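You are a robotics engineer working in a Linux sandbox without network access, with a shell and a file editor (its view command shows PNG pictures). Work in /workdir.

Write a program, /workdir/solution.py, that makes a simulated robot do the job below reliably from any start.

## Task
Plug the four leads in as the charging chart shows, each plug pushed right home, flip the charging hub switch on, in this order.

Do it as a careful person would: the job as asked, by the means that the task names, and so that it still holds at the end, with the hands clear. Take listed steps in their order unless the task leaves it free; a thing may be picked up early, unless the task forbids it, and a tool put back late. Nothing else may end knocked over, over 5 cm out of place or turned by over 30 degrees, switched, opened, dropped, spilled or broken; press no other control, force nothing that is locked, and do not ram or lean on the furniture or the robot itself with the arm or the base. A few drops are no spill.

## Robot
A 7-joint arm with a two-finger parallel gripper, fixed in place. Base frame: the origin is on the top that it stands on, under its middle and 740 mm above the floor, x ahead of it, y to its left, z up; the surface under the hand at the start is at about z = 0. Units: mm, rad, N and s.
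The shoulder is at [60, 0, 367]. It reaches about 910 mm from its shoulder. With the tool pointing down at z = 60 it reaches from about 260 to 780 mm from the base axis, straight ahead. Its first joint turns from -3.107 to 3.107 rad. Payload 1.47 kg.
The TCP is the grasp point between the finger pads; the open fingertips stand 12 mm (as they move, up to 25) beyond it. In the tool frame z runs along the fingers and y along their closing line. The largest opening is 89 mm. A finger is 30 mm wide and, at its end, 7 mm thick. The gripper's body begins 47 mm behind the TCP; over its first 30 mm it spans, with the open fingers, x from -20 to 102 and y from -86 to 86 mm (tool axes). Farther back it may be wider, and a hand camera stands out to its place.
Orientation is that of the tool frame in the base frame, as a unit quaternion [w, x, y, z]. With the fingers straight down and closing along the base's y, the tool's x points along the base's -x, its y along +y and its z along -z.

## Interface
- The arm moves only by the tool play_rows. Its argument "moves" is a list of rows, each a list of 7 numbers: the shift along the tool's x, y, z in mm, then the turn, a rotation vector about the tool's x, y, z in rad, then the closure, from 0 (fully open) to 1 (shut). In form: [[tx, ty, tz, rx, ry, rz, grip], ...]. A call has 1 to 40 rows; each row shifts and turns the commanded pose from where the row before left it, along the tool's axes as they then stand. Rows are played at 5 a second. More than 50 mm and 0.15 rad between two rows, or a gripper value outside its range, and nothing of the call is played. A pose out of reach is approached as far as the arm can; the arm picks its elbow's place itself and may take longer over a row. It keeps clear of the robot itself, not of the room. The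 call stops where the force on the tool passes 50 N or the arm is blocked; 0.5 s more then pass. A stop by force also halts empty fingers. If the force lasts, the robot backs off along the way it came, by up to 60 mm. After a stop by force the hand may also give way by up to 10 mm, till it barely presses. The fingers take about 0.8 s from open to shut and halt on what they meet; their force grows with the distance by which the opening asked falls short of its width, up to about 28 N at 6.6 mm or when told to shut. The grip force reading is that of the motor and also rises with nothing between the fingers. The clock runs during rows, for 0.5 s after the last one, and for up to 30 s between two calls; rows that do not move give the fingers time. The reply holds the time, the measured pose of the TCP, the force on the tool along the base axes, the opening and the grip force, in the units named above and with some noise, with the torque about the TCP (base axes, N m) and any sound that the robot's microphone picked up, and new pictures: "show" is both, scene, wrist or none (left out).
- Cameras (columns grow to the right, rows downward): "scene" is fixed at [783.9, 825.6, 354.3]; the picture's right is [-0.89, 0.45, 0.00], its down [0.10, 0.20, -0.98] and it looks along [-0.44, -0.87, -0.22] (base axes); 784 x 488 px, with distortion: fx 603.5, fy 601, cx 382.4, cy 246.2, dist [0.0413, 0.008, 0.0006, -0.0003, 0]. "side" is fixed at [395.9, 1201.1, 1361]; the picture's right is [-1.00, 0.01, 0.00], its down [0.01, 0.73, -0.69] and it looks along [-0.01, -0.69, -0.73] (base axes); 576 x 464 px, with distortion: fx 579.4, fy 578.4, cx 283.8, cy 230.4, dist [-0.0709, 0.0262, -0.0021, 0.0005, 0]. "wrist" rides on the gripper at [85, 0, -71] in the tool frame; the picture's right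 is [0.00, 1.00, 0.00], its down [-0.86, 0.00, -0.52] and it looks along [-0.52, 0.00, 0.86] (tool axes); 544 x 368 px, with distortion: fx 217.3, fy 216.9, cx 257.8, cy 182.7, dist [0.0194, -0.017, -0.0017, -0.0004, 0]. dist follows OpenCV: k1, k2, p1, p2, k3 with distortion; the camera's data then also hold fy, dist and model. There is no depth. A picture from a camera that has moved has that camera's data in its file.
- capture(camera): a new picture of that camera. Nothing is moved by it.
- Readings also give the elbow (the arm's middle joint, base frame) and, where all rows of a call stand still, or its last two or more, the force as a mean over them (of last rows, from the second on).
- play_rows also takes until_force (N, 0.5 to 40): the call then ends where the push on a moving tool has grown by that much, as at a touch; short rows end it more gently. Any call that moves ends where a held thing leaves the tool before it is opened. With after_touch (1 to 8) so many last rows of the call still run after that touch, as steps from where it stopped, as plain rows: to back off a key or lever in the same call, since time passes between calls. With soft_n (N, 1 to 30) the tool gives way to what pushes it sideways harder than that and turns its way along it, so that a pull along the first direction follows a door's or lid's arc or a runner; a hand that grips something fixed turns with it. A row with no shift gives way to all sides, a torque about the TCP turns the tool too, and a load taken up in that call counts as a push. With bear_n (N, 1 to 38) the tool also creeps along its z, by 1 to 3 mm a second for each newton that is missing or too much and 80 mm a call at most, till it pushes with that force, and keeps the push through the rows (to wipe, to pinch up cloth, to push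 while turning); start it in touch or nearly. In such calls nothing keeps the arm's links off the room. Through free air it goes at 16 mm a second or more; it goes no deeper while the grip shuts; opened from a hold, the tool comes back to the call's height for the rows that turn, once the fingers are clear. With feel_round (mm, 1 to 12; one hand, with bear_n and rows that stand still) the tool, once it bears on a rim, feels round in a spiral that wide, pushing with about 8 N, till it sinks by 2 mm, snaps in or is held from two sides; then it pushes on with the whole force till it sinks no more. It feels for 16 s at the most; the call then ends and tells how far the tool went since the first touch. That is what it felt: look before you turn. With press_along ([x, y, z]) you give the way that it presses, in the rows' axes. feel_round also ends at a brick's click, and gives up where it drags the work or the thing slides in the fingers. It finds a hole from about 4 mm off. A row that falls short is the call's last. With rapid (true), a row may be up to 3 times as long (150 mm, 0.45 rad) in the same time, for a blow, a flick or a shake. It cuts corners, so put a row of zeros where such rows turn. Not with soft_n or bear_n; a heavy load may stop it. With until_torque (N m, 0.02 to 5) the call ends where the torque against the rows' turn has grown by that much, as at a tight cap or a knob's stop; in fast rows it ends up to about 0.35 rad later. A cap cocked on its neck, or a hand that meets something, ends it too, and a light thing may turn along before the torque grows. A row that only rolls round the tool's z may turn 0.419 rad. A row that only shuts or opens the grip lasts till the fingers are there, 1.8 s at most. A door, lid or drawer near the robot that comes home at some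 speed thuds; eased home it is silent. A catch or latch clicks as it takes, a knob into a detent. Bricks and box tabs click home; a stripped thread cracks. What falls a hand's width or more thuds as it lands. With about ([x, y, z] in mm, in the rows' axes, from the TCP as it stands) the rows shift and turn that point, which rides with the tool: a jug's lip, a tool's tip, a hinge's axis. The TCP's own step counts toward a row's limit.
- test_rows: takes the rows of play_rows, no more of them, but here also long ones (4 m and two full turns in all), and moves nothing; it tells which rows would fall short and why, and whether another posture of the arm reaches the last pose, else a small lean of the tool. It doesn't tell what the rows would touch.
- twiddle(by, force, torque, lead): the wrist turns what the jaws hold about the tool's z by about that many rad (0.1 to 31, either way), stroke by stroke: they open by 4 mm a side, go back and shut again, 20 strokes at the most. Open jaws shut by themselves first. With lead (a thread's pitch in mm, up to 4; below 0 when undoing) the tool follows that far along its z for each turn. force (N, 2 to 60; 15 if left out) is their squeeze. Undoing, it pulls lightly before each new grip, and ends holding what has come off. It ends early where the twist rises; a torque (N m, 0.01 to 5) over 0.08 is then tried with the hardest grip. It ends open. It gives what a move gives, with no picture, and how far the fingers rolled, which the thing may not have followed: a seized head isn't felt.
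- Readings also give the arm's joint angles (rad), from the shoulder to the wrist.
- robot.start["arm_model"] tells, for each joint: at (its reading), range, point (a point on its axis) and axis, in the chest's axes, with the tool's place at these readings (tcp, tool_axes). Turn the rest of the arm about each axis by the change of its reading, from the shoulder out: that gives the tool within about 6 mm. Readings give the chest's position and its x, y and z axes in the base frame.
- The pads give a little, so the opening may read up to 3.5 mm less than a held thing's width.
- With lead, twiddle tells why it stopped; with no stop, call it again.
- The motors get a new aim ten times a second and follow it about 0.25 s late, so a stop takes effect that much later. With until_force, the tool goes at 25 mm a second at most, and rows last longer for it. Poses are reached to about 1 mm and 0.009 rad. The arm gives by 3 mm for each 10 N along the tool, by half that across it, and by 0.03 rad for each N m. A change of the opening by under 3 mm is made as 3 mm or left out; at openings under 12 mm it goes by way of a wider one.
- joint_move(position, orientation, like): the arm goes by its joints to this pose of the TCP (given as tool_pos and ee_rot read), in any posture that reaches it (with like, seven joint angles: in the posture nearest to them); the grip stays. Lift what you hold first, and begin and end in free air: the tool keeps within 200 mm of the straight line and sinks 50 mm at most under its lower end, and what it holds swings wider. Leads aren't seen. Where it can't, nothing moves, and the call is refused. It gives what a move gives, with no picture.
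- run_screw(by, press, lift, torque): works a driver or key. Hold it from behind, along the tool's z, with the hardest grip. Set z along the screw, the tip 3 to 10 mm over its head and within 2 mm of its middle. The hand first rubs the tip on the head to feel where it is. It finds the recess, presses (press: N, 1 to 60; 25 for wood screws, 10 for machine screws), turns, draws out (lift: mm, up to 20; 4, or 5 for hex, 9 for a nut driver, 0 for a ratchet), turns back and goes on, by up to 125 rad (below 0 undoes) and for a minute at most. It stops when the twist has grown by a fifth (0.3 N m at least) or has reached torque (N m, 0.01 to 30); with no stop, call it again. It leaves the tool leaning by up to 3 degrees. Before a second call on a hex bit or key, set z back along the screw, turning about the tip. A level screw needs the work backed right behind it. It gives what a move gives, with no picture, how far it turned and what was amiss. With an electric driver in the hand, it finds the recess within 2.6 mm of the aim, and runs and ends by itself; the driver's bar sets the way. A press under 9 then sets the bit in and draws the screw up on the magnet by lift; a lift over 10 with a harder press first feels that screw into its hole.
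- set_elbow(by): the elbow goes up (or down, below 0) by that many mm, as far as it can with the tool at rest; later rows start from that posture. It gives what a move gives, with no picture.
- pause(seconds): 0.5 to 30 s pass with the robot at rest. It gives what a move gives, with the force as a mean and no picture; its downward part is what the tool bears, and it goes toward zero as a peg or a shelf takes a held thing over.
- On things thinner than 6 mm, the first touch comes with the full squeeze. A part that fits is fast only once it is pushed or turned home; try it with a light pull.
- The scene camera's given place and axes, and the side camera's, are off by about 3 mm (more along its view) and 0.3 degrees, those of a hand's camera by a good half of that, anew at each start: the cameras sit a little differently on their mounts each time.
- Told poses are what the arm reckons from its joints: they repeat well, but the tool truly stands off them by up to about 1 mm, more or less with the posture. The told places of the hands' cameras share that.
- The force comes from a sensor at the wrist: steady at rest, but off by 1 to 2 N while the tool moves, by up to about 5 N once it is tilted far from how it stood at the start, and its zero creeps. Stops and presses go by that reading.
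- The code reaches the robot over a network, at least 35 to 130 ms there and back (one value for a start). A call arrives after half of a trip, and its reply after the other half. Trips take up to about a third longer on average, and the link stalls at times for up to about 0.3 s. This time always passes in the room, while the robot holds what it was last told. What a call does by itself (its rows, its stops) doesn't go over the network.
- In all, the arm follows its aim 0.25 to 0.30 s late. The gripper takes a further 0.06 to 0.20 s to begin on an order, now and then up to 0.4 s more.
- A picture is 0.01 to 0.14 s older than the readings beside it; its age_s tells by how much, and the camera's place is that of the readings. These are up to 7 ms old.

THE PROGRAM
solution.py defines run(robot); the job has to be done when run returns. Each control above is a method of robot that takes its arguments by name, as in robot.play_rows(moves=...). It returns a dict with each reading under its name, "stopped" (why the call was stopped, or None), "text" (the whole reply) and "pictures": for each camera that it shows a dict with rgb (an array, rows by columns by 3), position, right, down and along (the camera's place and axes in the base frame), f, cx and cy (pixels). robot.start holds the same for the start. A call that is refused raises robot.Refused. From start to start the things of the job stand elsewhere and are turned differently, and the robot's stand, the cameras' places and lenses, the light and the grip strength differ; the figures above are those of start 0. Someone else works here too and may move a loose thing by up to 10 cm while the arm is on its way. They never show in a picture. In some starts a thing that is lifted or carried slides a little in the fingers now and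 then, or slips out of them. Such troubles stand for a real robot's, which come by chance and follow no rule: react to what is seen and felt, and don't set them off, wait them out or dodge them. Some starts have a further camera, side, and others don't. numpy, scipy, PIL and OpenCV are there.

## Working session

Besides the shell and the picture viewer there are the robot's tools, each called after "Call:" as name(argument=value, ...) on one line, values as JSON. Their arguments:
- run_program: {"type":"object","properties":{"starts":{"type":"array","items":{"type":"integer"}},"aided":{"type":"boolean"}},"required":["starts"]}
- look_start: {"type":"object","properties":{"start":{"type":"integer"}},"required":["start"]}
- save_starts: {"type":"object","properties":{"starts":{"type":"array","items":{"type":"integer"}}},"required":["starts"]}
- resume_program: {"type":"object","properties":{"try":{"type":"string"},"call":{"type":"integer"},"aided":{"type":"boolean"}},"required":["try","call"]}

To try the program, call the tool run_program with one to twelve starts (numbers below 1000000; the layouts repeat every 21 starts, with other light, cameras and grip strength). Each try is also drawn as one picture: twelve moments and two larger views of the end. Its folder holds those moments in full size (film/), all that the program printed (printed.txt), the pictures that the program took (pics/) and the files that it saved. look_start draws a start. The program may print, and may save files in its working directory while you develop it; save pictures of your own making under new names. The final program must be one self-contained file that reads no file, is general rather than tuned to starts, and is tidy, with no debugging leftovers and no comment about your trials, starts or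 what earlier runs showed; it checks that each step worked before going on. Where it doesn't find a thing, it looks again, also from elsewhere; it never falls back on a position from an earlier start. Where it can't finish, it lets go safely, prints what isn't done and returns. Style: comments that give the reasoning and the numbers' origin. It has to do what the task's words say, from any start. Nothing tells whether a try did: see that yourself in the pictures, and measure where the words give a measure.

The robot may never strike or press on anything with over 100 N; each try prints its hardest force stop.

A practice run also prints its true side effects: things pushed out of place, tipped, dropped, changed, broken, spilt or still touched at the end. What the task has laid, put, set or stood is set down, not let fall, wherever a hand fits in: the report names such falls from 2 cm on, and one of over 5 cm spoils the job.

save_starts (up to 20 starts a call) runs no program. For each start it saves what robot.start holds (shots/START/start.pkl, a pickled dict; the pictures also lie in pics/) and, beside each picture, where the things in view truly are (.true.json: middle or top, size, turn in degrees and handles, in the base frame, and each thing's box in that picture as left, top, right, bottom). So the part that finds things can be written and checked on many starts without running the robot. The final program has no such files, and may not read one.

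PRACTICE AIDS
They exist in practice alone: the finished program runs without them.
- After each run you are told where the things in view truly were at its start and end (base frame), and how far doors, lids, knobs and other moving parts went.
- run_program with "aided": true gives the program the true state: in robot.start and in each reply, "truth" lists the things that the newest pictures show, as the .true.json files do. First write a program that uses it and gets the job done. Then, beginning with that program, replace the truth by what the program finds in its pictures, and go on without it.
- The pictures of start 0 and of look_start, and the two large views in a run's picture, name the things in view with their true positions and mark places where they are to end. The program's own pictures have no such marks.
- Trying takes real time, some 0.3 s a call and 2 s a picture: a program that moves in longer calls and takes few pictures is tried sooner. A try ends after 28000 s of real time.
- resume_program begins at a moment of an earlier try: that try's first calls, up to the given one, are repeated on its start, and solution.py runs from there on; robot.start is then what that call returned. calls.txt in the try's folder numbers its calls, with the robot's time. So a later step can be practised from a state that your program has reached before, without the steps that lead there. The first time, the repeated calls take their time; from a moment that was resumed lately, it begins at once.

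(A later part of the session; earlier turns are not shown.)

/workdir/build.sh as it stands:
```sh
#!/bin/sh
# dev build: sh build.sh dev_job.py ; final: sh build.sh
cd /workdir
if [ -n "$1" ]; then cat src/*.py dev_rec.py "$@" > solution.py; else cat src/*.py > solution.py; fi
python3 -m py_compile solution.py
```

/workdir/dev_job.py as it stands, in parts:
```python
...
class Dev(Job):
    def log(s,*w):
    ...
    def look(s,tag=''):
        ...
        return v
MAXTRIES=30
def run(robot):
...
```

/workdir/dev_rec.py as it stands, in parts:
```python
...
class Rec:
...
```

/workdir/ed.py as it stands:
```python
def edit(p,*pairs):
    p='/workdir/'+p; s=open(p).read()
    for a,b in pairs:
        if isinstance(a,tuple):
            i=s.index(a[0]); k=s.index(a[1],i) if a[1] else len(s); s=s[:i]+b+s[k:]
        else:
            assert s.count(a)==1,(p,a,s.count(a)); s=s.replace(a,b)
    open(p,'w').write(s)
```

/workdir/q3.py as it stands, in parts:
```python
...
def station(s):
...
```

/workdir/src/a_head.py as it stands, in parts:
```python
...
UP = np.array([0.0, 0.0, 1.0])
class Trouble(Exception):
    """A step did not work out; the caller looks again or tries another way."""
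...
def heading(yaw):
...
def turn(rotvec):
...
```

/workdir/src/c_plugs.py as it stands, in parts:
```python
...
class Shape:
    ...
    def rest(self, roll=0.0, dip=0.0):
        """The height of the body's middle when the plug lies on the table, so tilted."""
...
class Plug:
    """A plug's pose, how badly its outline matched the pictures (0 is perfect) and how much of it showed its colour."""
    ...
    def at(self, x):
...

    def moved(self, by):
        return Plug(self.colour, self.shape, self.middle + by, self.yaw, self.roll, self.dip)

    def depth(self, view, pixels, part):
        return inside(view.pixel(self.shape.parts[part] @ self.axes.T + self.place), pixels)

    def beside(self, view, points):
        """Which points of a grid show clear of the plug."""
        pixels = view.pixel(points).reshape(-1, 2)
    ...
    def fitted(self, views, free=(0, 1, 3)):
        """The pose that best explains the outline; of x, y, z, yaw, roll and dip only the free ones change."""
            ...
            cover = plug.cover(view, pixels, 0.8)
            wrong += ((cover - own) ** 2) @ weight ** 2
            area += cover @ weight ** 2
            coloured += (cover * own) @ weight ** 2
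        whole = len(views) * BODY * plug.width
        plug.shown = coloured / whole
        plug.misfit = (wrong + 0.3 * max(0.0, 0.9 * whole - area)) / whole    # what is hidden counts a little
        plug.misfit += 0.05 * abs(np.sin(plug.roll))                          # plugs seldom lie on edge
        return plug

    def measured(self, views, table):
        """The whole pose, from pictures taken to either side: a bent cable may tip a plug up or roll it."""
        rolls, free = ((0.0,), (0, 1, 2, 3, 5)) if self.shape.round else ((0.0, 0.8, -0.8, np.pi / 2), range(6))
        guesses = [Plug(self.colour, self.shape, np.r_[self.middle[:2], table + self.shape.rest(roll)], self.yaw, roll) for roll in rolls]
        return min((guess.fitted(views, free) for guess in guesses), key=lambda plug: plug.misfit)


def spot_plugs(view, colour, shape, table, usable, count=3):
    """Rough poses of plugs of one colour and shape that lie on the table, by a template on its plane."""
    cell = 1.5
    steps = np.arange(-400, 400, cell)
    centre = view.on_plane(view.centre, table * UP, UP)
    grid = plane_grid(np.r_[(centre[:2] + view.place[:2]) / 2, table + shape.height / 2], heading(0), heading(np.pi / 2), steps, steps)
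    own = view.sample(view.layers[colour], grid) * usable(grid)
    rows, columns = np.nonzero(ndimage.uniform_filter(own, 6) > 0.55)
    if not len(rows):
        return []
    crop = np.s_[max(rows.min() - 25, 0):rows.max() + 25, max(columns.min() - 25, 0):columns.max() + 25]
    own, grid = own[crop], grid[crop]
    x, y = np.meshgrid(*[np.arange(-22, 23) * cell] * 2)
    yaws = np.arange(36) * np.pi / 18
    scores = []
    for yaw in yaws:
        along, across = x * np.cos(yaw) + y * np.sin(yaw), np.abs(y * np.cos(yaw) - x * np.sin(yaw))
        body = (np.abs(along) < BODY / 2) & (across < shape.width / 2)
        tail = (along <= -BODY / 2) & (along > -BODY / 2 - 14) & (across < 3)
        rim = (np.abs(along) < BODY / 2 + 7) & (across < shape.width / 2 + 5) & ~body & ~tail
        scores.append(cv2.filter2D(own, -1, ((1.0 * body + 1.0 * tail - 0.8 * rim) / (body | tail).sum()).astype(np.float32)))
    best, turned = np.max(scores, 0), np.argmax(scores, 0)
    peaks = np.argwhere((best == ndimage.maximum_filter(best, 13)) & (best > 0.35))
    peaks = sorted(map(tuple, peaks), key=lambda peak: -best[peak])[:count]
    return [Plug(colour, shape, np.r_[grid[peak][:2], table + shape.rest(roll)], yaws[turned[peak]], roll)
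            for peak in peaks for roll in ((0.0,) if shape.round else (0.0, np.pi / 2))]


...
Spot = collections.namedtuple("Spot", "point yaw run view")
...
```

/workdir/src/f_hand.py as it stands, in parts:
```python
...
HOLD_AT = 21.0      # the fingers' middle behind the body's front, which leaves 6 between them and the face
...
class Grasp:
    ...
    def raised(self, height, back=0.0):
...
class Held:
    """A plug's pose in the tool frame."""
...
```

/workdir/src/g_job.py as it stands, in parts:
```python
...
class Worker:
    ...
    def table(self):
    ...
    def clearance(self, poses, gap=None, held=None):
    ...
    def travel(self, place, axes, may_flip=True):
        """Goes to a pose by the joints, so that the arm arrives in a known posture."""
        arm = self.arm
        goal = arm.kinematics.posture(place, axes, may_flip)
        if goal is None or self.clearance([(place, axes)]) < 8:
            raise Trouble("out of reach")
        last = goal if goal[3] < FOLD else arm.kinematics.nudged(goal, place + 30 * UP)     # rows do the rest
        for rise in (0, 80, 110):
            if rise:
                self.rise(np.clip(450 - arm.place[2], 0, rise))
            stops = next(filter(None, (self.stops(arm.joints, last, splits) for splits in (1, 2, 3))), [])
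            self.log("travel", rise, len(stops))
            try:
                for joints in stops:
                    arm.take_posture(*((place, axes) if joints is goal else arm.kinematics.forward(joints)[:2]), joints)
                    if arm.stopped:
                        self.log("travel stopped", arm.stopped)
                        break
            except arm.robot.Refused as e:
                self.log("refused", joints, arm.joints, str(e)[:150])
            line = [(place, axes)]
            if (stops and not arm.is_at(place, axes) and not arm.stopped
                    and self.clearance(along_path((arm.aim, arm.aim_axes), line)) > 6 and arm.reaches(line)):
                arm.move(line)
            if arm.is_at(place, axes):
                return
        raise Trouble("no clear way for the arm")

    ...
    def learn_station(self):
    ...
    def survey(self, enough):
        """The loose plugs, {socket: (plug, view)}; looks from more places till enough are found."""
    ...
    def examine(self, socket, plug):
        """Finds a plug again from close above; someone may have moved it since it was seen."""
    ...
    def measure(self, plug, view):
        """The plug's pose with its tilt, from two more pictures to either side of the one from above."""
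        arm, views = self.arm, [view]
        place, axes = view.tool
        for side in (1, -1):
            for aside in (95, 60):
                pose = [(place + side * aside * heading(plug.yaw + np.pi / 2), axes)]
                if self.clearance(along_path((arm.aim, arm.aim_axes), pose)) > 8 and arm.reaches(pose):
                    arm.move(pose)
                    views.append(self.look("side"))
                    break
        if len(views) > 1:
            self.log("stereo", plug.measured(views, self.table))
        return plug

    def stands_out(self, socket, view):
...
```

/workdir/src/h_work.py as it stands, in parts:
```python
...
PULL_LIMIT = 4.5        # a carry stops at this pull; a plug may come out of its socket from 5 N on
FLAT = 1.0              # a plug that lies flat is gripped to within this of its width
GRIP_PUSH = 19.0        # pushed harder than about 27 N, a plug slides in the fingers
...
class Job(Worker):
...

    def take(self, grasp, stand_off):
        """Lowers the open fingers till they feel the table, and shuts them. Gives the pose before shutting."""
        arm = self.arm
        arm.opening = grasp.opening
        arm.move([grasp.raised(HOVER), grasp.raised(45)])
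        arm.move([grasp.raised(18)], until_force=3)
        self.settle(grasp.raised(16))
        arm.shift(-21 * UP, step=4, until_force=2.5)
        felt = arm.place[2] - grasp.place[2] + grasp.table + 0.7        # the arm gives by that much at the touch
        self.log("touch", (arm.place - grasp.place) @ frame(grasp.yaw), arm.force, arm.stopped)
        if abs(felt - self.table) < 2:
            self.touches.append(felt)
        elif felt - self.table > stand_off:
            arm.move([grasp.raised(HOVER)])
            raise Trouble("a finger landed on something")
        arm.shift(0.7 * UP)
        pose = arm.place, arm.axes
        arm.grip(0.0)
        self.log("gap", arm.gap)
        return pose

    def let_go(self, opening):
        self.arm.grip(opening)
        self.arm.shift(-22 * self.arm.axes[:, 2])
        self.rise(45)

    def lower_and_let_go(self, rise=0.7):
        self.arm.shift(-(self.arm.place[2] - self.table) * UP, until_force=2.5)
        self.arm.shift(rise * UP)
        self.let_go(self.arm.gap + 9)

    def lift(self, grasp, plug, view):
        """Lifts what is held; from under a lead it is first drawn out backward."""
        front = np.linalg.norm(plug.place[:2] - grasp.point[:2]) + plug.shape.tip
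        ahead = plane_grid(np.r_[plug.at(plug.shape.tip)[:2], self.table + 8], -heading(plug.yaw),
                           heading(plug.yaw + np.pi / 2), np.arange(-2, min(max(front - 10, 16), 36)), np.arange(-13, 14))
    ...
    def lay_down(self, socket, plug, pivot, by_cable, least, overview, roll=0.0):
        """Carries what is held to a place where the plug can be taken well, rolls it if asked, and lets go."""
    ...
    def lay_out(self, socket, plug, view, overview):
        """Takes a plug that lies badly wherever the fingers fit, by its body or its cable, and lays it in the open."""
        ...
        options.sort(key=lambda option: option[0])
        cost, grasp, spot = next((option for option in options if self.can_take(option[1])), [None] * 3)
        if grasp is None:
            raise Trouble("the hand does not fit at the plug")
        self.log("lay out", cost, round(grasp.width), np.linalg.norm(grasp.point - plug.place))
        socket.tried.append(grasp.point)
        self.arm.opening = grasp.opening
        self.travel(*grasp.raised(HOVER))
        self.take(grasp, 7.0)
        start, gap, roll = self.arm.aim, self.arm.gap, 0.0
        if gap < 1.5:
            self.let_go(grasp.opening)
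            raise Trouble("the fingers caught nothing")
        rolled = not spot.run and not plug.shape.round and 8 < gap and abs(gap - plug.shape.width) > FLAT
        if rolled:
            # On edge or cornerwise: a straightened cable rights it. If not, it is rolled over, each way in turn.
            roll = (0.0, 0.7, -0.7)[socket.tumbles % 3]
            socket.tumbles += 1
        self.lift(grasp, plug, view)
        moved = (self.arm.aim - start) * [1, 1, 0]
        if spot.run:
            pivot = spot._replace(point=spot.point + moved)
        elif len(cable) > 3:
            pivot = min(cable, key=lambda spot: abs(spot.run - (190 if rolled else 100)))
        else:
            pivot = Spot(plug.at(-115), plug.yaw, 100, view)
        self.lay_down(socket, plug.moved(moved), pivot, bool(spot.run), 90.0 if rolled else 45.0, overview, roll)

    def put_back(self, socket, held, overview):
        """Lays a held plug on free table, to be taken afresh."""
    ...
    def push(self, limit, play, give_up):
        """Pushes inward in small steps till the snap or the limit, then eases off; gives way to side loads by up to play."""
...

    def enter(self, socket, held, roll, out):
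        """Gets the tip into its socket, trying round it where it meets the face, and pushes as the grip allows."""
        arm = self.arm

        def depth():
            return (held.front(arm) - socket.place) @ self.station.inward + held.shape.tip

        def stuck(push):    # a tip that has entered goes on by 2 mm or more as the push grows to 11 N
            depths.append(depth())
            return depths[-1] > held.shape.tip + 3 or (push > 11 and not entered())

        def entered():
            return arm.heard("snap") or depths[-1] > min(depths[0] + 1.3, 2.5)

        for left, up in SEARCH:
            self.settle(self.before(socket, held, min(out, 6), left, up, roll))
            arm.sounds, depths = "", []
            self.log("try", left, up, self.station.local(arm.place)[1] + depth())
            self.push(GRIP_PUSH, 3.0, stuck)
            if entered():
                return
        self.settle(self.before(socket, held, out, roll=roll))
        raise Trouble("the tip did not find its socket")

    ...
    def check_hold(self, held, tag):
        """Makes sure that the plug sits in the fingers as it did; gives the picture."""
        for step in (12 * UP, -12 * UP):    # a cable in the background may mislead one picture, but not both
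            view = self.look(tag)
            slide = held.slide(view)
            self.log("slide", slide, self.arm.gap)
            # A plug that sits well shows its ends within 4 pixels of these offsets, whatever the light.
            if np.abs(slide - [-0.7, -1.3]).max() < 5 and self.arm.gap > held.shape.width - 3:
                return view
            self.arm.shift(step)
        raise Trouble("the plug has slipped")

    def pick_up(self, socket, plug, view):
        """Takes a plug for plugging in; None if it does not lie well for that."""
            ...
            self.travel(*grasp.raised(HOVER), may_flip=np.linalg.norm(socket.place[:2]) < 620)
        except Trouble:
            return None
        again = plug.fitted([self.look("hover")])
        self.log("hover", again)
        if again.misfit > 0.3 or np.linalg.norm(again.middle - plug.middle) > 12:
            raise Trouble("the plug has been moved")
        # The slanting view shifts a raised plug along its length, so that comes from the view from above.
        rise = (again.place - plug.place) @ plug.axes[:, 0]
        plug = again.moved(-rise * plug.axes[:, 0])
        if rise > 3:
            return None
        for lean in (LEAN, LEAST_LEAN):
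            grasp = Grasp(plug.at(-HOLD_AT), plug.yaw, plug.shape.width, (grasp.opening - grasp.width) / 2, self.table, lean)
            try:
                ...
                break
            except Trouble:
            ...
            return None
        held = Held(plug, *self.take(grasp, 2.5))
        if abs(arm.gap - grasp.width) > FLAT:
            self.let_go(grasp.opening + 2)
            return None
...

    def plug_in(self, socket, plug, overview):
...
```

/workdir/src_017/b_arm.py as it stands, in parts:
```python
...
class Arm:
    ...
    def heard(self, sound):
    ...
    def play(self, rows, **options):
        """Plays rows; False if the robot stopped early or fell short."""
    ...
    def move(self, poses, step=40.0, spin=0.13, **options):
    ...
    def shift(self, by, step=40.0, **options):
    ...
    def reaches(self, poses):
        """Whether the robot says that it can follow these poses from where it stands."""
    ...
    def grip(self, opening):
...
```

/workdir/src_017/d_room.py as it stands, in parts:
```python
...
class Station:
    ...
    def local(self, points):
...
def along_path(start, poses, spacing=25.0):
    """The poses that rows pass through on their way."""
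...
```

Call:
run_program(starts=[28,40,22,26,27,29], aided=true)

```text
start 28: the program ran to its end; ended at 473 s after 342 calls; force stops 0; side effects: none; picture: runs/018_start28/film.png
truly, at the start (base frame, mm): teal lead middle [752.0, 239.0, 2.0]; teal wide plug middle [643.0, 174.0, 5.0], turned 126.0 degrees; teal round plug middle [669.0, 138.0, 6.0], turned 126.0 degrees; orange lead middle [272.0, 46.0, 2.0]; orange wide plug middle [359.0, 143.0, 5.0], turned -52.0 degrees; orange narrow plug middle [385.0, 108.0, 5.0], turned -52.0 degrees; purple lead middle [620.0, 239.0, 2.0]; purple wide plug middle [493.0, 207.0, 5.0], turned 114.0 degrees; purple round plug middle [511.0, 167.0, 6.0], turned 114.0 degrees; red lead middle [316.0, -93.0, 2.0]; red wide plug middle [428.0, -25.0, 5.0], turned -68.0 degrees; red narrow plug middle [443.0, -66.0, 5.0], turned -68.0 degrees; charging hub switch middle [557.0, -76.0, 56.0], turned to -0.0 degrees (shut 0.0, open 20.0)
truly, at the end (base frame, mm): teal lead middle [752.0, 239.0, 2.0]; teal wide plug middle [643.0, 174.0, 5.0], turned 126.0 degrees; teal round plug middle [669.0, 138.0, 6.0], turned 126.0 degrees; orange lead middle [270.0, 49.0, 2.0]; orange wide plug middle [359.0, 143.0, 5.0], turned -52.0 degrees; orange narrow plug middle [384.0, 109.0, 5.0], turned -60.0 degrees; purple lead middle [621.0, 238.0, 2.0]; purple wide plug middle [493.0, 207.0, 5.0], turned 114.0 degrees; purple round plug middle [514.0, 167.0, 6.0], turned 110.0 degrees; red lead middle [433.0, 66.0, 21.0]; red wide plug middle [542.0, -4.0, 30.0], turned -136.0 degrees; red narrow plug middle [346.0, -14.0, 10.0], turned 173.0 degrees; charging hub switch middle [557.0, -76.0, 56.0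], turned to -0.0 degrees (shut 0.0, open 20.0); charging chart middle [738.0, -157.0, 133.0], turned -133.0 degrees
truly, parts that move: charging hub switch turns from 0 (shut) to 20 (open) degrees: -0 at the start, -0 to -0 on the way, -0 at the end

start 40: the program ran to its end; ended at 567 s after 362 calls; force stops 0; side effects: none; picture: runs/018_start40/film.png
truly, at the start (base frame, mm): teal lead middle [672.0, 309.0, 2.0]; teal wide plug middle [560.0, 241.0, 5.0], turned 131.0 degrees; teal round plug middle [589.0, 208.0, 6.0], turned 131.0 degrees; orange lead middle [394.0, 52.0, 2.0]; orange wide plug middle [420.0, 180.0, 5.0], turned -21.0 degrees; orange narrow plug middle [460.0, 163.0, 5.0], turned -21.0 degrees; purple lead middle [366.0, 384.0, 2.0]; purple wide plug middle [310.0, 266.0, 5.0], turned 164.0 degrees; purple round plug middle [352.0, 254.0, 6.0], turned 164.0 degrees; red lead middle [273.0, -70.0, 2.0]; red wide plug middle [287.0, 60.0, 5.0], turned -16.0 degrees; red narrow plug middle [329.0, 47.0, 5.0], turned -16.0 degrees; charging hub switch middle [487.0, -6.0, 56.0], turned to -0.0 degrees (shut 0.0, open 20.0)
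truly, at the end (base frame, mm): teal lead middle [672.0, 309.0, 2.0]; teal wide plug middle [560.0, 241.0, 5.0], turned 131.0 degrees; teal round plug middle [589.0, 208.0, 6.0], turned 131.0 degrees; orange lead middle [394.0, 50.0, 2.0]; orange wide plug middle [421.0, 175.0, 5.0], turned -24.0 degrees; orange narrow plug middle [460.0, 163.0, 5.0], turned -21.0 degrees; purple lead middle [368.0, 395.0, 2.0]; purple wide plug middle [312.0, 274.0, 5.0], turned 167.0 degrees; purple round plug middle [389.0, 264.0, 6.0], turned -176.0 degrees; red lead middle [410.0, 227.0, 28.0]; red wide plug middle [471.0, 66.0, 30.0], turned -135.0 degrees; red narrow plug middle [448.0, 229.0, 5.0], turned -20.0 degrees; charging hub switch middle [487.0, -6.0, 56.0], turned to -0.0 degrees (shut 0.0, open 20.0); charging chart middle [663.0, -104.0, 133.0], turned -136.0 degrees
truly, parts that move: charging hub switch turns from 0 (shut) to 20 (open) degrees: -0 at the start, -0 to -0 on the way, -0 at the end

start 22: the program ran to its end; ended at 442 s after 337 calls; force stops 0; side effects: none; picture: runs/018_start22/film.png
truly, at the start (base frame, mm): teal lead middle [715.0, 208.0, 2.0]; teal wide plug middle [594.0, 178.0, 5.0], turned 102.0 degrees; teal round plug middle [603.0, 135.0, 6.0], turned 102.0 degrees; orange lead middle [298.0, 31.0, 2.0]; orange wide plug middle [375.0, 136.0, 5.0], turned -46.0 degrees; orange narrow plug middle [405.0, 103.0, 5.0], turned -46.0 degrees; purple lead middle [618.0, 318.0, 2.0]; purple wide plug middle [520.0, 232.0, 5.0], turned 141.0 degrees; purple round plug middle [553.0, 204.0, 6.0], turned 141.0 degrees; red lead middle [384.0, -110.0, 2.0]; red wide plug middle [455.0, -1.0, 5.0],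 turned -43.0 degrees; red narrow plug middle [486.0, -32.0, 5.0], turned -43.0 degrees; charging hub switch middle [557.0, -76.0, 56.0], turned to -0.0 degrees (shut 0.0, open 20.0); charging chart middle [725.0, -148.0, 133.0], turned -135.0 degrees
truly, at the end (base frame, mm): teal lead middle [715.0, 208.0, 2.0]; teal wide plug middle [594.0, 178.0, 5.0], turned 102.0 degrees; teal round plug middle [603.0, 135.0, 6.0], turned 102.0 degrees; orange lead middle [297.0, 31.0, 2.0]; orange wide plug middle [375.0, 136.0, 5.0], turned -46.0 degrees; orange narrow plug middle [405.0, 103.0, 5.0], turned -47.0 degrees; purple lead middle [618.0, 318.0, 2.0]; purple wide plug middle [520.0, 232.0, 5.0], turned 141.0 degrees; purple round plug middle [553.0, 204.0, 6.0], turned 141.0 degrees; red lead middle [407.0, -4.0, 8.0]; red wide plug middle [542.0, -4.0, 30.0], turned -134.0 degrees; red narrow plug middle [467.0, -5.0, 5.0], turned -13.0 degrees; charging hub switch middle [557.0, -76.0, 56.0], turned to -0.0 degrees (shut 0.0, open 20.0); charging chart middle [725.0, -148.0, 133.0], turned -135.0 degrees
truly, parts that move: charging hub switch turns from 0 (shut) to 20 (open) degrees: -0 at the start, -0 to -0 on the way, -0 at the end

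start 26: the program ran to its end; ended at 482 s after 335 calls; force stops 0; side effects: none; picture: runs/018_start26/film.png
truly, at the start (base frame, mm): teal lead middle [535.0, 504.0, 2.0]; teal wide plug middle [489.0, 385.0, 5.0], turned 165.0 degrees; teal round plug middle [530.0, 372.0, 6.0], turned 169.0 degrees; orange lead middle [335.0, 253.0, 7.0]; orange wide plug middle [449.0, 320.0, 5.0], turned -82.0 degrees; orange narrow plug middle [454.0, 276.0, 5.0], turned -82.0 degrees; purple lead middle [457.0, 522.0, 2.0]; purple wide plug middle [366.0, 429.0, 5.0], turned 135.0 degrees; purple round plug middle [396.0, 410.0, 6.0], turned 148.0 degrees; red lead middle [277.0, 182.0, 2.0]; red wide plug middle [357.0, 285.0, 5.0], turned -47.0 degrees; red narrow plug middle [386.0, 252.0, 5.0], turned -47.0 degrees; charging hub switch middle [487.0, 136.0, 56.0], turned to -0.0 degrees (shut 0.0, open 20.0)
truly, at the end (base frame, mm): teal lead middle [535.0, 504.0, 2.0]; teal wide plug middle [489.0, 385.0, 5.0], turned 165.0 degrees; teal round plug middle [530.0, 372.0, 6.0], turned 169.0 degrees; orange lead middle [250.0, 335.0, 4.0]; orange wide plug middle [388.0, 326.0, 5.0], turned -129.0 degrees; orange narrow plug middle [334.0, 230.0, 5.0], turned -136.0 degrees; purple lead middle [460.0, 523.0, 2.0]; purple wide plug middle [366.0, 429.0, 5.0], turned 135.0 degrees; purple round plug middle [400.0, 413.0, 6.0], turned 144.0 degrees; red lead middle [356.0, 333.0, 8.0]; red wide plug middle [469.0, 208.0, 29.0], turned -132.0 degrees; red narrow plug middle [270.0, 282.0, 6.0], turned -141.0 degrees; charging hub switch middle [487.0, 136.0, 56.0], turned to -0.0 degrees (shut 0.0, open 20.0)
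truly, parts that move: charging hub switch turns from 0 (shut) to 20 (open) degrees: -0 at the start, -0 to -0 on the way, -0 at the end

start 27: the program ran to its end; ended at 486 s after 321 calls; force stops 0; side effects: none; picture: runs/018_start27/film.png
truly, at the start (base frame, mm): teal lead middle [753.0, 218.0, 2.0]; teal wide plug middle [646.0, 157.0, 5.0], turned 116.0 degrees; teal round plug middle [665.0, 117.0, 6.0], turned 116.0 degrees; orange lead middle [350.0, 146.0, 2.0]; orange wide plug middle [453.0, 226.0, 5.0], turned -62.0 degrees; orange narrow plug middle [473.0, 186.0, 5.0], turned -62.0 degrees; purple lead middle [586.0, 245.0, 2.0]; purple wide plug middle [513.0, 137.0, 5.0], turned 155.0 degrees; purple round plug middle [552.0, 119.0, 6.0], turned 155.0 degrees; red lead middle [311.0, -79.0, 2.0]; red wide plug middle [431.0, -30.0, 5.0], turned -77.0 degrees; red narrow plug middle [440.0, -73.0, 5.0], turned -77.0 degrees; charging hub switch middle [593.0, -41.0, 56.0], turned to -0.0 degrees (shut 0.0, open 20.0)
truly, at the end (base frame, mm): teal lead middle [753.0, 218.0, 2.0]; teal wide plug middle [646.0, 157.0, 5.0], turned 116.0 degrees; teal round plug middle [665.0, 117.0, 6.0], turned 116.0 degrees; orange lead middle [350.0, 146.0, 2.0]; orange wide plug middle [453.0, 226.0, 5.0], turned -62.0 degrees; orange narrow plug middle [473.0, 186.0, 5.0], turned -62.0 degrees; purple lead middle [508.0, 18.0, 9.0]; purple wide plug middle [498.0, 144.0, 9.0], turned 63.0 degrees; purple round plug middle [433.0, -114.0, 30.0], turned -136.0 degrees; red lead middle [311.0, -79.0, 2.0]; red wide plug middle [431.0, -30.0, 5.0], turned -77.0 degrees; red narrow plug middle [440.0, -73.0, 5.0], turned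 -77.0 degrees; charging hub switch middle [593.0, -41.0, 56.0], turned to -0.0 degrees (shut 0.0, open 20.0); charging chart middle [842.0, -46.0, 133.0], turned -137.0 degrees
truly, parts that move: charging hub switch turns from 0 (shut) to 20 (open) degrees: -0 at the start, -0 to -0 on the way, -0 at the end

start 29: the program ran to its end; ended at 540 s after 365 calls; force stops 0; side effects: none; picture: runs/018_start29/film.png
truly, at the start (base frame, mm): teal lead middle [620.0, 221.0, 2.0]; teal wide plug middle [543.0, 112.0, 5.0], turned 165.0 degrees; teal round plug middle [586.0, 101.0, 6.0], turned 165.0 degrees; orange lead middle [293.0, 28.0, 2.0]; orange wide plug middle [375.0, 129.0, 5.0], turned -49.0 degrees; orange narrow plug middle [403.0, 96.0, 5.0], turned -49.0 degrees; purple lead middle [632.0, 329.0, 2.0]; purple wide plug middle [533.0, 244.0, 5.0], turned 141.0 degrees; purple round plug middle [567.0, 216.0, 6.0], turned 141.0 degrees; red lead middle [371.0, -24.0, 2.0]; red wide plug middle [488.0, 33.0, 5.0], turned -74.0 degrees; red narrow plug middle [499.0, -10.0, 5.0], turned -74.0 degrees; charging hub switch middle [593.0, -41.0, 56.0], turned to -0.0 degrees (shut 0.0, open 20.0)
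truly, at the end (base frame, mm): teal lead middle [611.0, 208.0, 2.0]; teal wide plug middle [525.0, 99.0, 5.0], turned 167.0 degrees; teal round plug middle [621.0, 75.0, 5.0], turned 171.0 degrees; orange lead middle [286.0, 29.0, 2.0]; orange wide plug middle [365.0, 137.0, 5.0], turned -41.0 degrees; orange narrow plug middle [370.0, 116.0, 5.0], turned -33.0 degrees; purple lead middle [474.0, 79.0, 8.0]; purple wide plug middle [520.0, 222.0, 10.0], turned 32.0 degrees; purple round plug middle [433.0, -114.0, 30.0], turned -136.0 degrees; red lead middle [354.0, -47.0, 2.0]; red wide plug middle [375.0, 91.0, 5.0], turned -25.0 degrees; red narrow plug middle [499.0, -10.0, 5.0], turned -73.0 degrees; charging hub switch middle [593.0, -41.0, 56.0], turned to -0.0 degrees (shut 0.0, open 20.0); charging chart middle [741.0, -147.0, 133.0], turned -132.0 degrees
truly, parts that move: charging hub switch turns from 0 (shut) to 20 (open) degrees: -0 at the start, -0 to -0 on the way, -0 at the end
```

```bash
cd /workdir && cat > st3.py <<'E'
import glob,re,sys,numpy as np
S={'wide':(17,10),'narrow':(14,9),'round':(11,11)}
for d in sorted(sum([glob.glob(f'runs/{r}_*') for r in sys.argv[1:]],[])):
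    o=[]
    for l in open(d+'/dev.txt'):
        w=l.split()
        if len(w)<3: continue
        m=re.search(r' stereo <(\w+) (\w+) .*mis ([\d.]+) roll (-?\d+) dip (-?\d+) up (-?[\d.]+).*tilt (-?[\d.]+) z \[(-?[\d.]+), (-?[\d.]+)\]',l)
        if m:
            W,h=S[m[2]]; t=90-int(float(m[7])); ext=float(m[9])-float(m[8])-47*abs(np.sin(np.radians(t)))
            c='f' if m[2]=='round' or ext<h+1.6 else 'E' if abs(ext-W)<0.8 else 'C'
            o.append(f"\n   {c}{t} z{float(m[8]):.0f}..{float(m[9]):.0f} (r{m[4]} d{m[5]} u{m[6]} m{m[3]})")
        elif w[2]=='BAD': o.append(f'BAD{w[3]},{w[4]}')
        elif w[2]=='gap': o.append('g'+w[3])
        elif w[2]=='lay' and w[3]=='down': o.append('lay'+''.join(l.split('down')[1].split()[k]+' ' for k in range(0,len(l.split('down')[1].split()))))
        elif w[2] in('TROUBLE','no','finish','draw'): o.append(' '.join(w[2:7]))
    print(d[5:],' '.join(o))
E
python3 st3.py 018
```

```text
018_start22 
   f0 z0..10 (r-0 d1 u-1.6 m0.03) g17.2 finish port3 True 
   f0 z0..9 (r-1 d0 u-1.1 m0.03) g14.3 lay[120.2 49.6 0.0] 0.18 0.0 103  
   f11 z-1..17 (r4 d10 u-1.3 m0.01) g14.1 BAD150,1.2 
   f0 z0..10 (r4 d-1 u-1.1 m0.03) g14.3 
   f0 z0..10 (r4 d-0 u-0.8 m0.03) g14.1 
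   f0 z0..10 (r2 d-1 u-0.2 m0.03) g14.1 
   f0 z0..10 (r0 d-1 u-0.4 m0.03) g14.3 
   f0 z0..10 (r5 d-1 u-0.9 m0.03) g14.1 
   f0 z0..10 (r4 d-1 u-0.7 m0.03) g14.3 
   f0 z0..10 (r2 d-0 u-0.1 m0.03) g14.1 
   f0 z0..10 (r4 d-1 u-0.7 m0.03) g14.1 
   f0 z0..10 (r4 d-1 u-1.0 m0.03)
018_start26 
   f0 z0..10 (r-5 d2 u-4.4 m0.06) g2.7 draw out lay[0.0 130.0 0.0] -1.14 0.0 53  
   f0 z0..10 (r2 d0 u-2.3 m0.02) g16.7 finish port3 True 
   f0 z0..9 (r1 d0 u-1.7 m0.03) g13.9 lay[-87.8 -36.4 0.0] -1.19 0.0 103  
   f3 z0..11 (r1 d5 u-2.9 m0.06) g13.9 BAD150,1.2 
   f2 z0..12 (r2 d2 u-0.9 m0.02) g14.3 BAD150,-1.2 
   f0 z0..10 (r4 d-0 u-2.0 m0.03) g13.9 BAD150,0 TROUBLE the plug is not 
   C0 z0..12 (r1 d1 u-0.7 m0.04) g15.0 lay[-49.7 -120.1 0.0] 1.06 0.0 103  
   C0 z0..13 (r-12 d-3 u23.8 m0.20) g2.0 draw out lay[-67.2 67.2 0.0] 0.56 0.0 53  
   C0 z0..13 (r-18 d-8 u21.8 m0.12) g2.0 draw out lay[-67.2 67.2 0.0] 0.57 0.0 63  
   C0 z0..13 (r0 d0 u0.2 m0.03) g16.0 draw out lay[-107.2 -258.7 0.0] 0.56 0.0 193  g13.9 BAD150,0 
   C0 z0..13 (r6 d1 u-0.8 m0.05)
018_start27 
   f0 z0..11 (r0 d0 u-1.0 m0.04) g10.9 finish night True 
   f0 z0..10 (r0 d0 u-1.1 m0.04) g16.8 draw out lay[-95.0 -0.1 0.0] 0.42 0.0 103  
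   f0 z0..10 (r4 d-0 u-1.0 m0.03) g16.8 BAD150,1.2 
   C0 z0..14 (r6 d1 u-0.2 m0.03) g18.5 lay[-129.4 53.4 0.0] -1.08 0.0 193  
   f4 z-1..13 (r0 d4 u-0.2 m0.03) g17.2 BAD150,0 
   C0 z0..15 (r8 d1 u0.3 m0.03) g18.8 lay[-129.4 53.4 0.0] -0.63 0.0 193  
   f4 z-1..13 (r1 d5 u-0.8 m0.03) g16.8 BAD150,-1.2 
   f13 z-2..19 (r-1 d13 u-0.6 m0.02) g17.2 
   f14 z-2..19 (r-2 d13 u-0.8 m0.02) g16.8 
   f13 z-2..19 (r0 d13 u-0.6 m0.02) g17.2 
   f13 z-2..19 (r1 d13 u-0.6 m0.02) g16.8 
   f14 z-2..19 (r-1 d13 u-1.0 m0.02)
018_start28 
   f0 z0..10 (r-1 d-0 u-1.8 m0.03) g16.7 finish port3 True 
   f0 z0..9 (r0 d-0 u-1.0 m0.03) TROUBLE out of reach 
   f0 z0..9 (r-1 d1 u-2.0 m0.04) g14.1 lay[49.6 49.3 0.0] 0.37 0.0 103  
   f0 z0..9 (r-1 d1 u-1.7 m0.05) g14.3 lay[67.4 67.0 0.0] 0.53 0.0 103  
   f7 z-1..14 (r4 d7 u-1.9 m0.03) g14.1 BAD150,0 
   f0 z0..9 (r3 d-1 u-1.5 m0.03) g3.3 lay[0.3 95.0 0.0] -0.56 0.0 43  
   C2 z0..18 (r-7 d4 u0.1 m0.02) g15.6 lay[129.5 53.2 0.0] 0.88 0.0 133  
   C2 z0..18 (r-46 d3 u-0.9 m0.07) g15.6 lay[34.7 83.0 0.0] 0.63 0.7 123  
   C0 z0..17 (r-48 d1 u-1.4 m0.06) g15.6 lay[53.2 -129.5 0.0] -0.95 -0.7 123  
   C4 z0..19 (r-33 d6 u-1.2 m0.05) g16.5 lay[106.4 43.7 0.0] 0.56 0.0 123  
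   C0 z0..16 (r9 d1 u0.3 m0.03) g16.1 lay[-350.0 1.1 0.0] 2.8 0.7 193  
   E9 z-1..20 (r85 d9 u-1.6 m0.07)
018_start29 
   f0 z0..11 (r0 d-0 u-1.0 m0.04) g10.8 lay[-70.0 -0.2 0.0] -0.05 0.0 103  
   f0 z0..12 (r0 d-0 u-1.2 m0.04) g10.8 finish night True 
   f0 z0..10 (r4 d-1 u-0.8 m0.02) g16.8 BAD150,0 
   C5 z-1..17 (r-8 d4 u0.7 m0.03) g18.8 draw out lay[-81.5 81.1 0.0] 0.97 0.0 103  
   E1 z0..18 (r-28 d2 u-0.8 m0.04) g19.6 draw out lay[-67.4 161.5 0.0] -0.02 0.7 93  
   C10 z-1..20 (r-8 d10 u0.5 m0.02) g18.4 lay[124.1 -123.4 0.0] 2.8 -0.7 93  
   f18 z-3..22 (r2 d16 u-0.6 m0.10) g16.8 draw out lay[95.0 0.3 0.0] 0.89 0.0 83  
   f20 z-3..23 (r-1 d19 u-1.1 m0.02) g16.8 BAD150,-1.2 
   f33 z-3..32 (r3 d32 u-1.7 m0.02) g16.8 BAD150,0 
   E0 z0..17 (r90 d-1 u-0.5 m0.20) g18.4 draw out lay[53.9 -129.2 0.0] 0.08 0.0 100  
   C0 z0..20 (r134 d-3 u0.8 m0.25) g10.3 draw out lay[81.5 -81.1 0.0] 0.05 0.7 100  
   C0 z0..20 (r-48 d-1 u0.4 m0.27) g10.0 draw out lay[63.8 -63.5 0.0] 0.18 -0.7 100  
   C0 z0..20 (r115 d-0 u-0.3 m0.25)
018_start40 
   f0 z0..10 (r-3 d0 u1.2 m0.03) g16.8 finish port3 True 
   f-1 z0..9 (r172 d1 u-1.9 m0.02) g14.0 BAD110,-1.2 
   f0 z0..9 (r2 d-0 u0.1 m0.04) g14.0 BAD150,-1.2 
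   f0 z0..9 (r2 d-5 u-2.2 m0.02) g2.8 lay[92.5 -91.3 0.0] -0.93 0.0 63  
   f0 z0..9 (r5 d-0 u-1.9 m0.11) g14.0 BAD150,0 
   f0 z0..9 (r-5 d-1 u-1.9 m0.03) g14.0 BAD150,1.2 
   E0 z0..14 (r10 d1 u-0.5 m0.03) g16.4 lay[-280.0 -1.8 0.0] -1.29 0.0 133  
   f0 z0..9 (r3 d-0 u-0.7 m0.05) g14.0 BAD150,0 
   f0 z0..9 (r-5 d-0 u-1.6 m0.03) g14.0 BAD150,1.2 
   E0 z0..14 (r13 d1 u-0.2 m0.04) g16.4 lay[-280.0 -1.8 0.0] -1.55 0.0 133  
   f0 z0..9 (r-4 d-0 u-0.3 m0.03) g14.0 BAD150,0 
   f0 z0..9 (r-1 d-0 u-1.7 m0.02)
```

```bash
cd /workdir && python3 sv.py 018_28:face:5:10 018_29:port4:1:8
```

```text
(no output)
```

View /workdir/v/a.png

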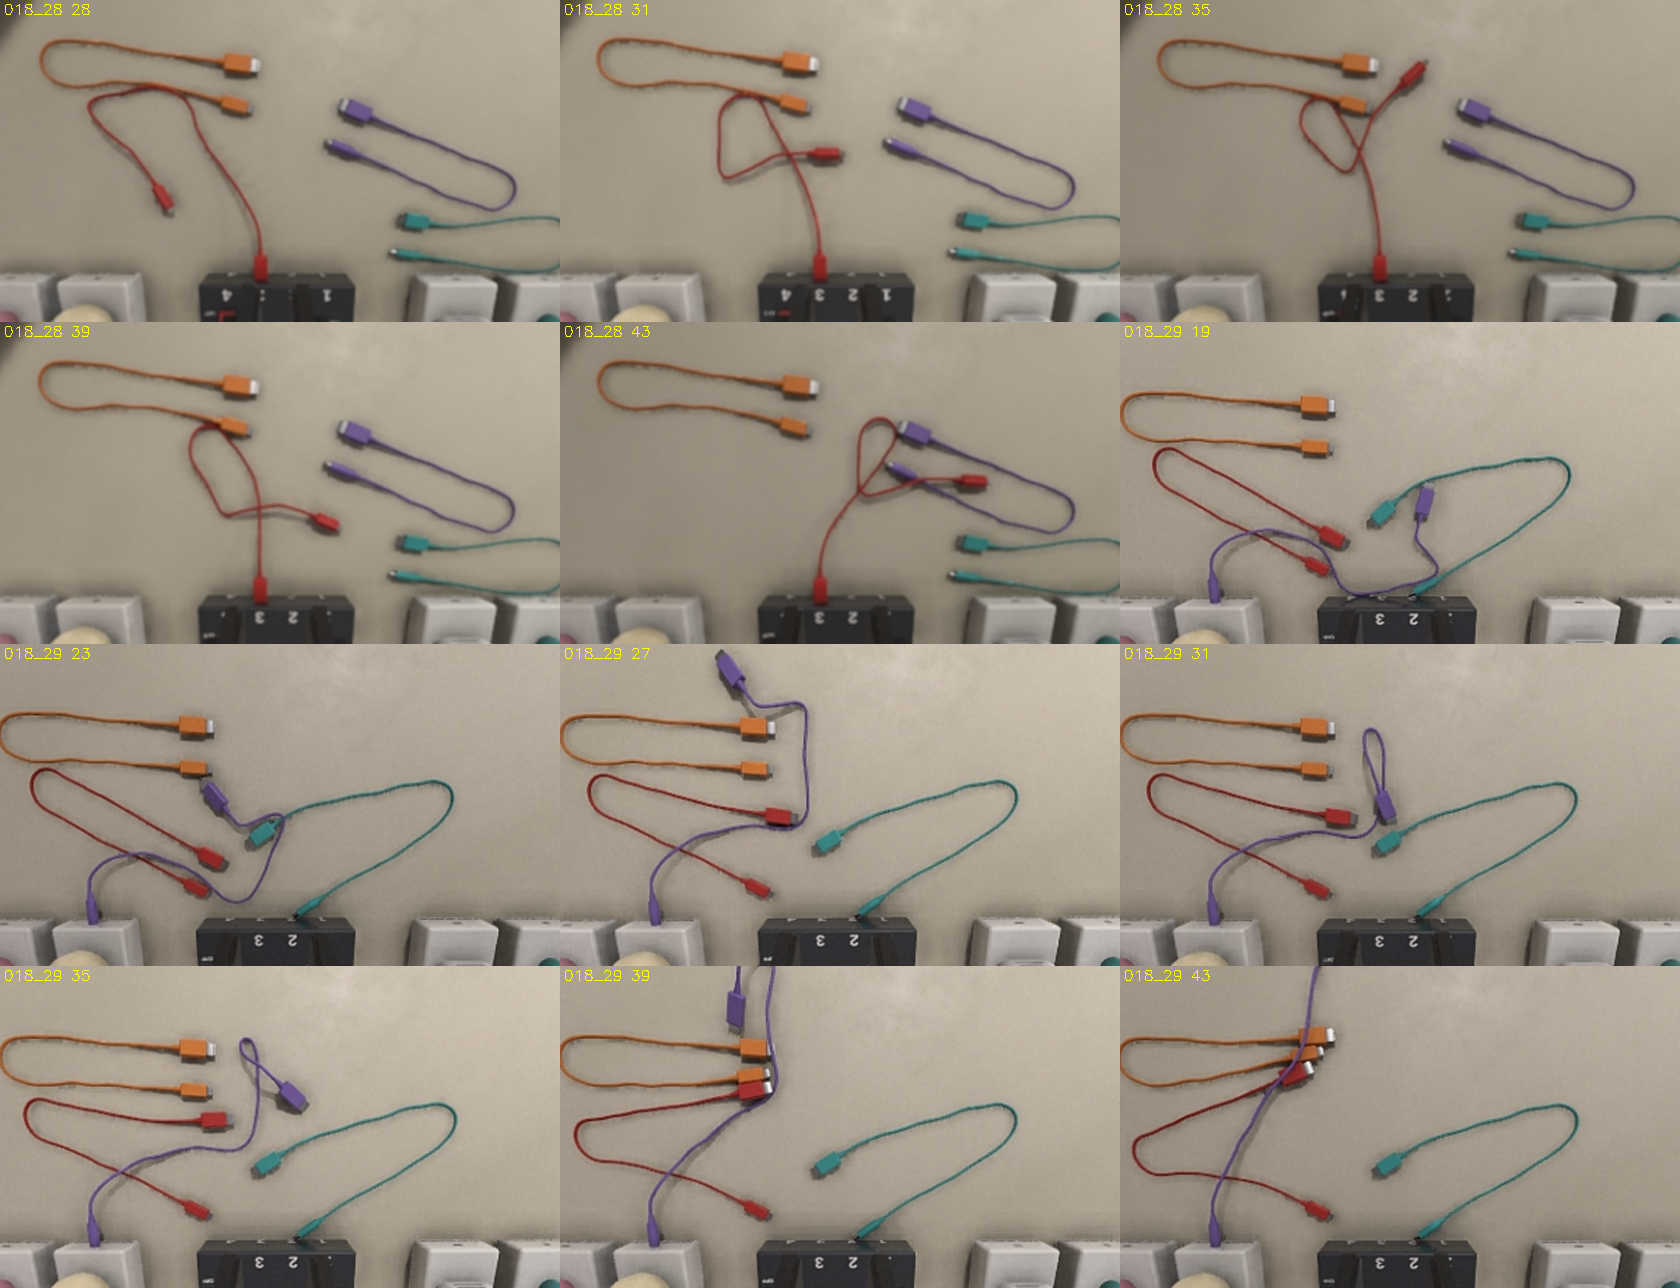

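```bash
cd /workdir
python3 - <<'E'
from ed import edit
edit('src/c_plugs.py',
(('''    def measured(self, views, table):''','''def spot_plugs'''),'''
'''),
('''        return plug

\n\ndef spot_plugs''','''        return plug
\n\ndef spot_plugs''') if False else ('''    def moved(self, by):
        return Plug(self.colour, self.shape, self.middle + by, self.yaw, self.roll, self.dip)
''','''    def moved(self, by):
        return Plug(self.colour, self.shape, self.middle + by, self.yaw, self.roll, self.dip)

    def resting(self, table, dip):
        """The plug at the same spot with that dip, just touching the table."""
        middle = np.r_[self.middle[:2], table + self.shape.rest(self.roll, dip)]
        return Plug(self.colour, self.shape, middle, self.yaw, self.roll, dip)
'''))
edit('src/g_job.py',
('''        """The plug's pose with its tilt, from two more pictures to either side of the one from above."""''',
 '''        """The plug's pose with its dip, from two more pictures to either side: a bent cable may lift its rear."""'''),
('''        if len(views) > 1:
            self.log("stereo", plug.measured(views, self.table))
        return plug
''','''        tilted = plug.fitted(views, (0, 1, 2, 3, 5))
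        self.log("stereo", tilted)
        if len(views) > 1 and tilted.misfit < 0.2 and abs(tilted.dip) > 0.06:   # a level plug reads 0.04 at most
            return tilted.resting(self.table, tilted.dip).fitted([view])
        return plug
'''),
('''if goal is None or self.clearance([(place, axes)]) < 8:''','''if goal is None or self.clearance([(place, axes)]) < 4:'''))
edit('src/h_work.py',
('''    def take(self, grasp, stand_off):
        """Lowers the open fingers till they feel the table, and shuts them. Gives the pose before shutting."""''',
'''    def lower_fingers(self, grasp, stand_off):
        """Lowers the open fingers till they feel the table; they may end that much above it."""'''),
('''        arm.shift(0.7 * UP)
        pose = arm.place, arm.axes
        arm.grip(0.0)
        self.log("gap", arm.gap)
        return pose
''','''        arm.shift(0.7 * UP)

    def shut_flat(self, high):
        """Shuts the fingers that much above the table and presses the plug flat on it. Gives the tool's pose."""
        arm = self.arm
        if high:
            arm.shift(high * UP)
        pose = arm.place, arm.axes
        arm.grip(0.0)
        self.log("gap", arm.gap, high)
        if high:
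            # The pads hold a plug as it lay, even by its corners, until it slides between them: at about 27 N.
            arm.shift(-(high + 14) * UP, step=0.7, until_force=24)
            self.log("pressed", arm.gap, arm.force, arm.place[2] - pose[0][2])
            arm.shift(6 * UP)
            arm.shift(-9 * UP, step=2, until_force=2.5)
            self.log("pressed2", arm.gap, arm.force, arm.place[2] - pose[0][2])
            pose = np.r_[pose[0][:2], arm.place[2] + 0.5], pose[1]
        return pose
'''),
('''        self.take(grasp, 7.0)
''','''        self.lower_fingers(grasp, 7.0)
        self.shut_flat(0.0)
'''),
('''        if spot.run:
            pivot = spot._replace(point=spot.point + moved)
        elif len(cable) > 3:
            pivot = min(cable, key=lambda spot: abs(spot.run - (190 if rolled else 100)))
        else:
            pivot = Spot(plug.at(-115), plug.yaw, 100, view)
        self.lay_down(socket, plug.moved(moved), pivot, bool(spot.run), 90.0 if rolled else 45.0, overview, roll)
''','''        by_cable, run = spot.run > 80, spot.run + (190 if rolled else 100)  # a shorter end of cable carries its plug stiffly
        if by_cable:
            pivot = spot._replace(point=spot.point + moved)
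        else:
            last = min(cable or [Spot(plug.middle, plug.yaw, 0, view)], key=lambda spot: abs(spot.run - run))
            lost = max(spot.run + 70 - last.run, 0)     # where the cable was lost from sight, it is taken to go straight on
            pivot = Spot(last.point - lost * heading(last.yaw), last.yaw, last.run + lost, view)
        self.lay_down(socket, plug.moved(moved), pivot, by_cable, 90.0 if rolled else 45.0, overview, roll)
'''),
('''        rise = (again.place - plug.place) @ plug.axes[:, 0]
        plug = again.moved(-rise * plug.axes[:, 0])
        if rise > 3:
            return None
''','''        rise = (again.place - plug.place) @ heading(plug.yaw)
        if rise > 4:
            return None
        high = bool(plug.dip) * (plug.at(-HOLD_AT)[2] - self.table - plug.shape.height / 2 + 1)
        plug = again.moved(-rise * heading(plug.yaw)).resting(self.table, 0.0)
'''),
('''        held = Held(plug, *self.take(grasp, 2.5))
        if abs(arm.gap - grasp.width) > FLAT:
''','''        self.lower_fingers(grasp, 2.5)
        pose = self.shut_flat(high)
        if arm.gap > grasp.width + FLAT:    # held by its corners: each mm too much is about 2.5 that one edge stands up
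            high = min(2.5 * (arm.gap - grasp.width), 7.0)
            arm.grip(grasp.opening)
            arm.move([grasp.raised(0)])
            pose = self.shut_flat(high)
        if abs(arm.gap - grasp.width) > FLAT:
'''),
('''        self.lift(grasp, plug, view)
        return held
''','''        self.lift(grasp, plug, view)
        return Held(plug, *pose)
'''),
('''    def enter(self, socket, held, roll, out):''','''    def feel_sides(self):
        """Whether the tip sticks in a socket, so that it can't go to either side; leaves it in the middle of its play."""
        arm, start, ends = self.arm, self.arm.place, []
        for side in (1, -1):
            if not arm.move([(start + 3.5 * side * self.station.left, arm.aim_axes)], step=0.7, until_force=3):
                ends.append(arm.place)
            self.log("feel", bool(arm.stopped), self.station.axes @ (arm.place - start), self.station.axes @ arm.force)
        arm.move([(np.mean(ends, 0) if len(ends) == 2 else start, arm.aim_axes)])
        return len(ends) == 2

    def enter(self, socket, held, roll, out):'''),
('''            if entered():
                return
''','''            was_in = entered()
            if not arm.heard("snap"):
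                self.log("caught", was_in, self.feel_sides())
                if was_in:
                    self.push(GRIP_PUSH + 3, 3.0, stuck)
            if was_in:
                return
'''),
('''        for step in (12 * UP, -12 * UP):    # a cable in the background may mislead one picture, but not both
''','''        for step in (8 * UP - 30 * self.station.inward, None):  # what lies behind it may mislead one picture
'''),
('''            self.arm.shift(step)
        raise Trouble("the plug has slipped")''','''            if step is not None and self.clearance([(self.arm.aim + step, self.arm.aim_axes)]) < 4:
                step = 10 * UP
            if step is not None:
                self.arm.shift(step, until_force=PULL_LIMIT)
        raise Trouble("the plug has slipped")'''))
s=open('dev_job.py').read().replace('MAXTRIES=30','MAXTRIES=36'); open('dev_job.py','w').write(s)
E
grep -n "def check_hold" -A16 src/h_work.py; sed -n '/plug.misfit += 0.05/,/def spot_plugs/p' src/c_plugs.py
```

```text
324:    def check_hold(self, held, tag):
325-        """Makes sure that the plug sits in the fingers as it did; gives the picture."""
326-        for step in (8 * UP - 30 * self.station.inward, None):  # what lies behind it may mislead one picture
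327-            view = self.look(tag)
328-            slide = held.slide(view)
329-            self.log("slide", slide, self.arm.gap)
330-            # A plug that sits well shows its ends within 4 pixels of these offsets, whatever the light.
331-            if np.abs(slide - [-0.7, -1.3]).max() < 5 and self.arm.gap > held.shape.width - 3:
332-                return view
333-            if step is not None and self.clearance([(self.arm.aim + step, self.arm.aim_axes)]) < 4:
334-                step = 10 * UP
335-            if step is not None:
336-                self.arm.shift(step, until_force=PULL_LIMIT)
337-        raise Trouble("the plug has slipped")
338-
339-    def pick_up(self, socket, plug, view):
340-        """Takes a plug for plugging in; None if it does not lie well for that."""
        plug.misfit += 0.05 * abs(np.sin(plug.roll))                          # plugs seldom lie on edge
        return plug


def spot_plugs(view, colour, shape, table, usable, count=3):
```

```bash
cd /workdir && python3 - <<'E'
from ed import edit
edit('src/h_work.py',
(('''        for step in (8 * UP - 30 * self.station.inward, None):''','''    def pick_up'''),'''        arm = self.arm
        for again in (False, True):
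            if again:       # what lies behind the plug may have misled the first picture
                step = 8 * UP - 30 * self.station.inward
                arm.shift(step if self.clearance([(arm.aim + step, arm.aim_axes)]) > 4 else 10 * UP, until_force=PULL_LIMIT)
            view = self.look(tag)
            slide = held.slide(view)
            self.log("slide", slide, arm.gap)
            # A plug that sits well shows its ends within 4 pixels of these offsets, whatever the light.
            if np.abs(slide - [-0.7, -1.3]).max() < 5 and arm.gap > held.shape.width - 3:
                return view
        raise Trouble("the plug has slipped")

'''))
E
cat > x5.py <<'E'
run0=run
def run(robot,N=4):
    t={t['name']:t for t in robot.start['truth']}; key=tuple(int(round(x)) for x in t['red wide plug']['centre'][:2]) if 'red wide plug' in t else (0,0)
    mode={(428,-25):1,(431,-30):0,(488,33):0,(287,60):1}; mode=next((m for k,m in mode.items() if abs(k[0]-key[0])+abs(k[1]-key[1])<3),None)
    if mode is None: return run0(robot)
    r=Rec(robot); j=Dev(r); a=j.arm
    try:
        j.learn_station(); st=j.station
        for s,n in zip(st.sockets,'port1 port2 port3 port4 baby tooth face night'.split()): s.name=n
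        S={s.name:s for s in st.sockets}; a.grip(27)
        first,second=(S['port3'],S['face']) if mode else (S['night'],S['port4'])
        for k in range(4):
            if first.filled: break
            try:
                f=j.survey(lambda f: first in f); j.log('next',first.name); j.plug_in(first,*f[first])
            except Trouble as t: j.log('TROUBLE',t)
        real=j.route; j.route=lambda *a:None
        for k in range(N):
            try:
                f=j.survey(lambda f: second in f); j.log('next',second.name); plug,over=f[second]
                plug,view=j.examine(second,plug)
                j.held=j.pick_up(second,plug,view)
                if j.held is None: j.lay_out(second,plug,view,over); continue
                try: j.check_hold(j.held,'lifted')
                except Trouble as t: j.log('TROUBLE',t)
                second.tumbles=0
                for back,sp in itertools.product((120,80,50),((0,1.2,-1.2),(1.2,-1.2,0),(-1.2,0,1.2))[k%3]):
                    p=(a.aim-back*heading(plug.yaw),turn(sp*UP)@a.aim_axes); q=(p[0]-50*UP,p[1])
                    if st.local(p[0])[1]>80 and j.clearance(along_path((a.aim,a.aim_axes),[p,q]))>5 and a.reaches([p,q]): j.log('BAD',back,sp); a.move([p],until_force=4.5); j.lower_and_let_go(); break
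                else: j.put_back(second,j.held,over)
            except Trouble as t: j.log('TROUBLE',t)
    except Exception:
        import traceback; j.log(traceback.format_exc()); print('CRASH')
E
sh build.sh dev_job.py x5.py
python3 - <<'E'
s=open('/workdir/st3.py').read()
s=s.replace("""        elif w[2]=='gap': o.append('g'+w[3])""","""        elif w[2]=='gap': o.append('g'+w[3]+'^'+w[4])
        elif w[2] in('pressed','pressed2'): o.append(f'P{w[3]}:{w[6]}{w[7]}')
        elif w[2] in('true','slide'): o.append(''.join(x+' ' for x in w[3:]))""")
s=s.replace("""mis ([\\d.]+) roll""","""mis ([\\d.]+) roll""")
open('/workdir/st3.py','w').write(s)
E
```

```text
(no output)
```

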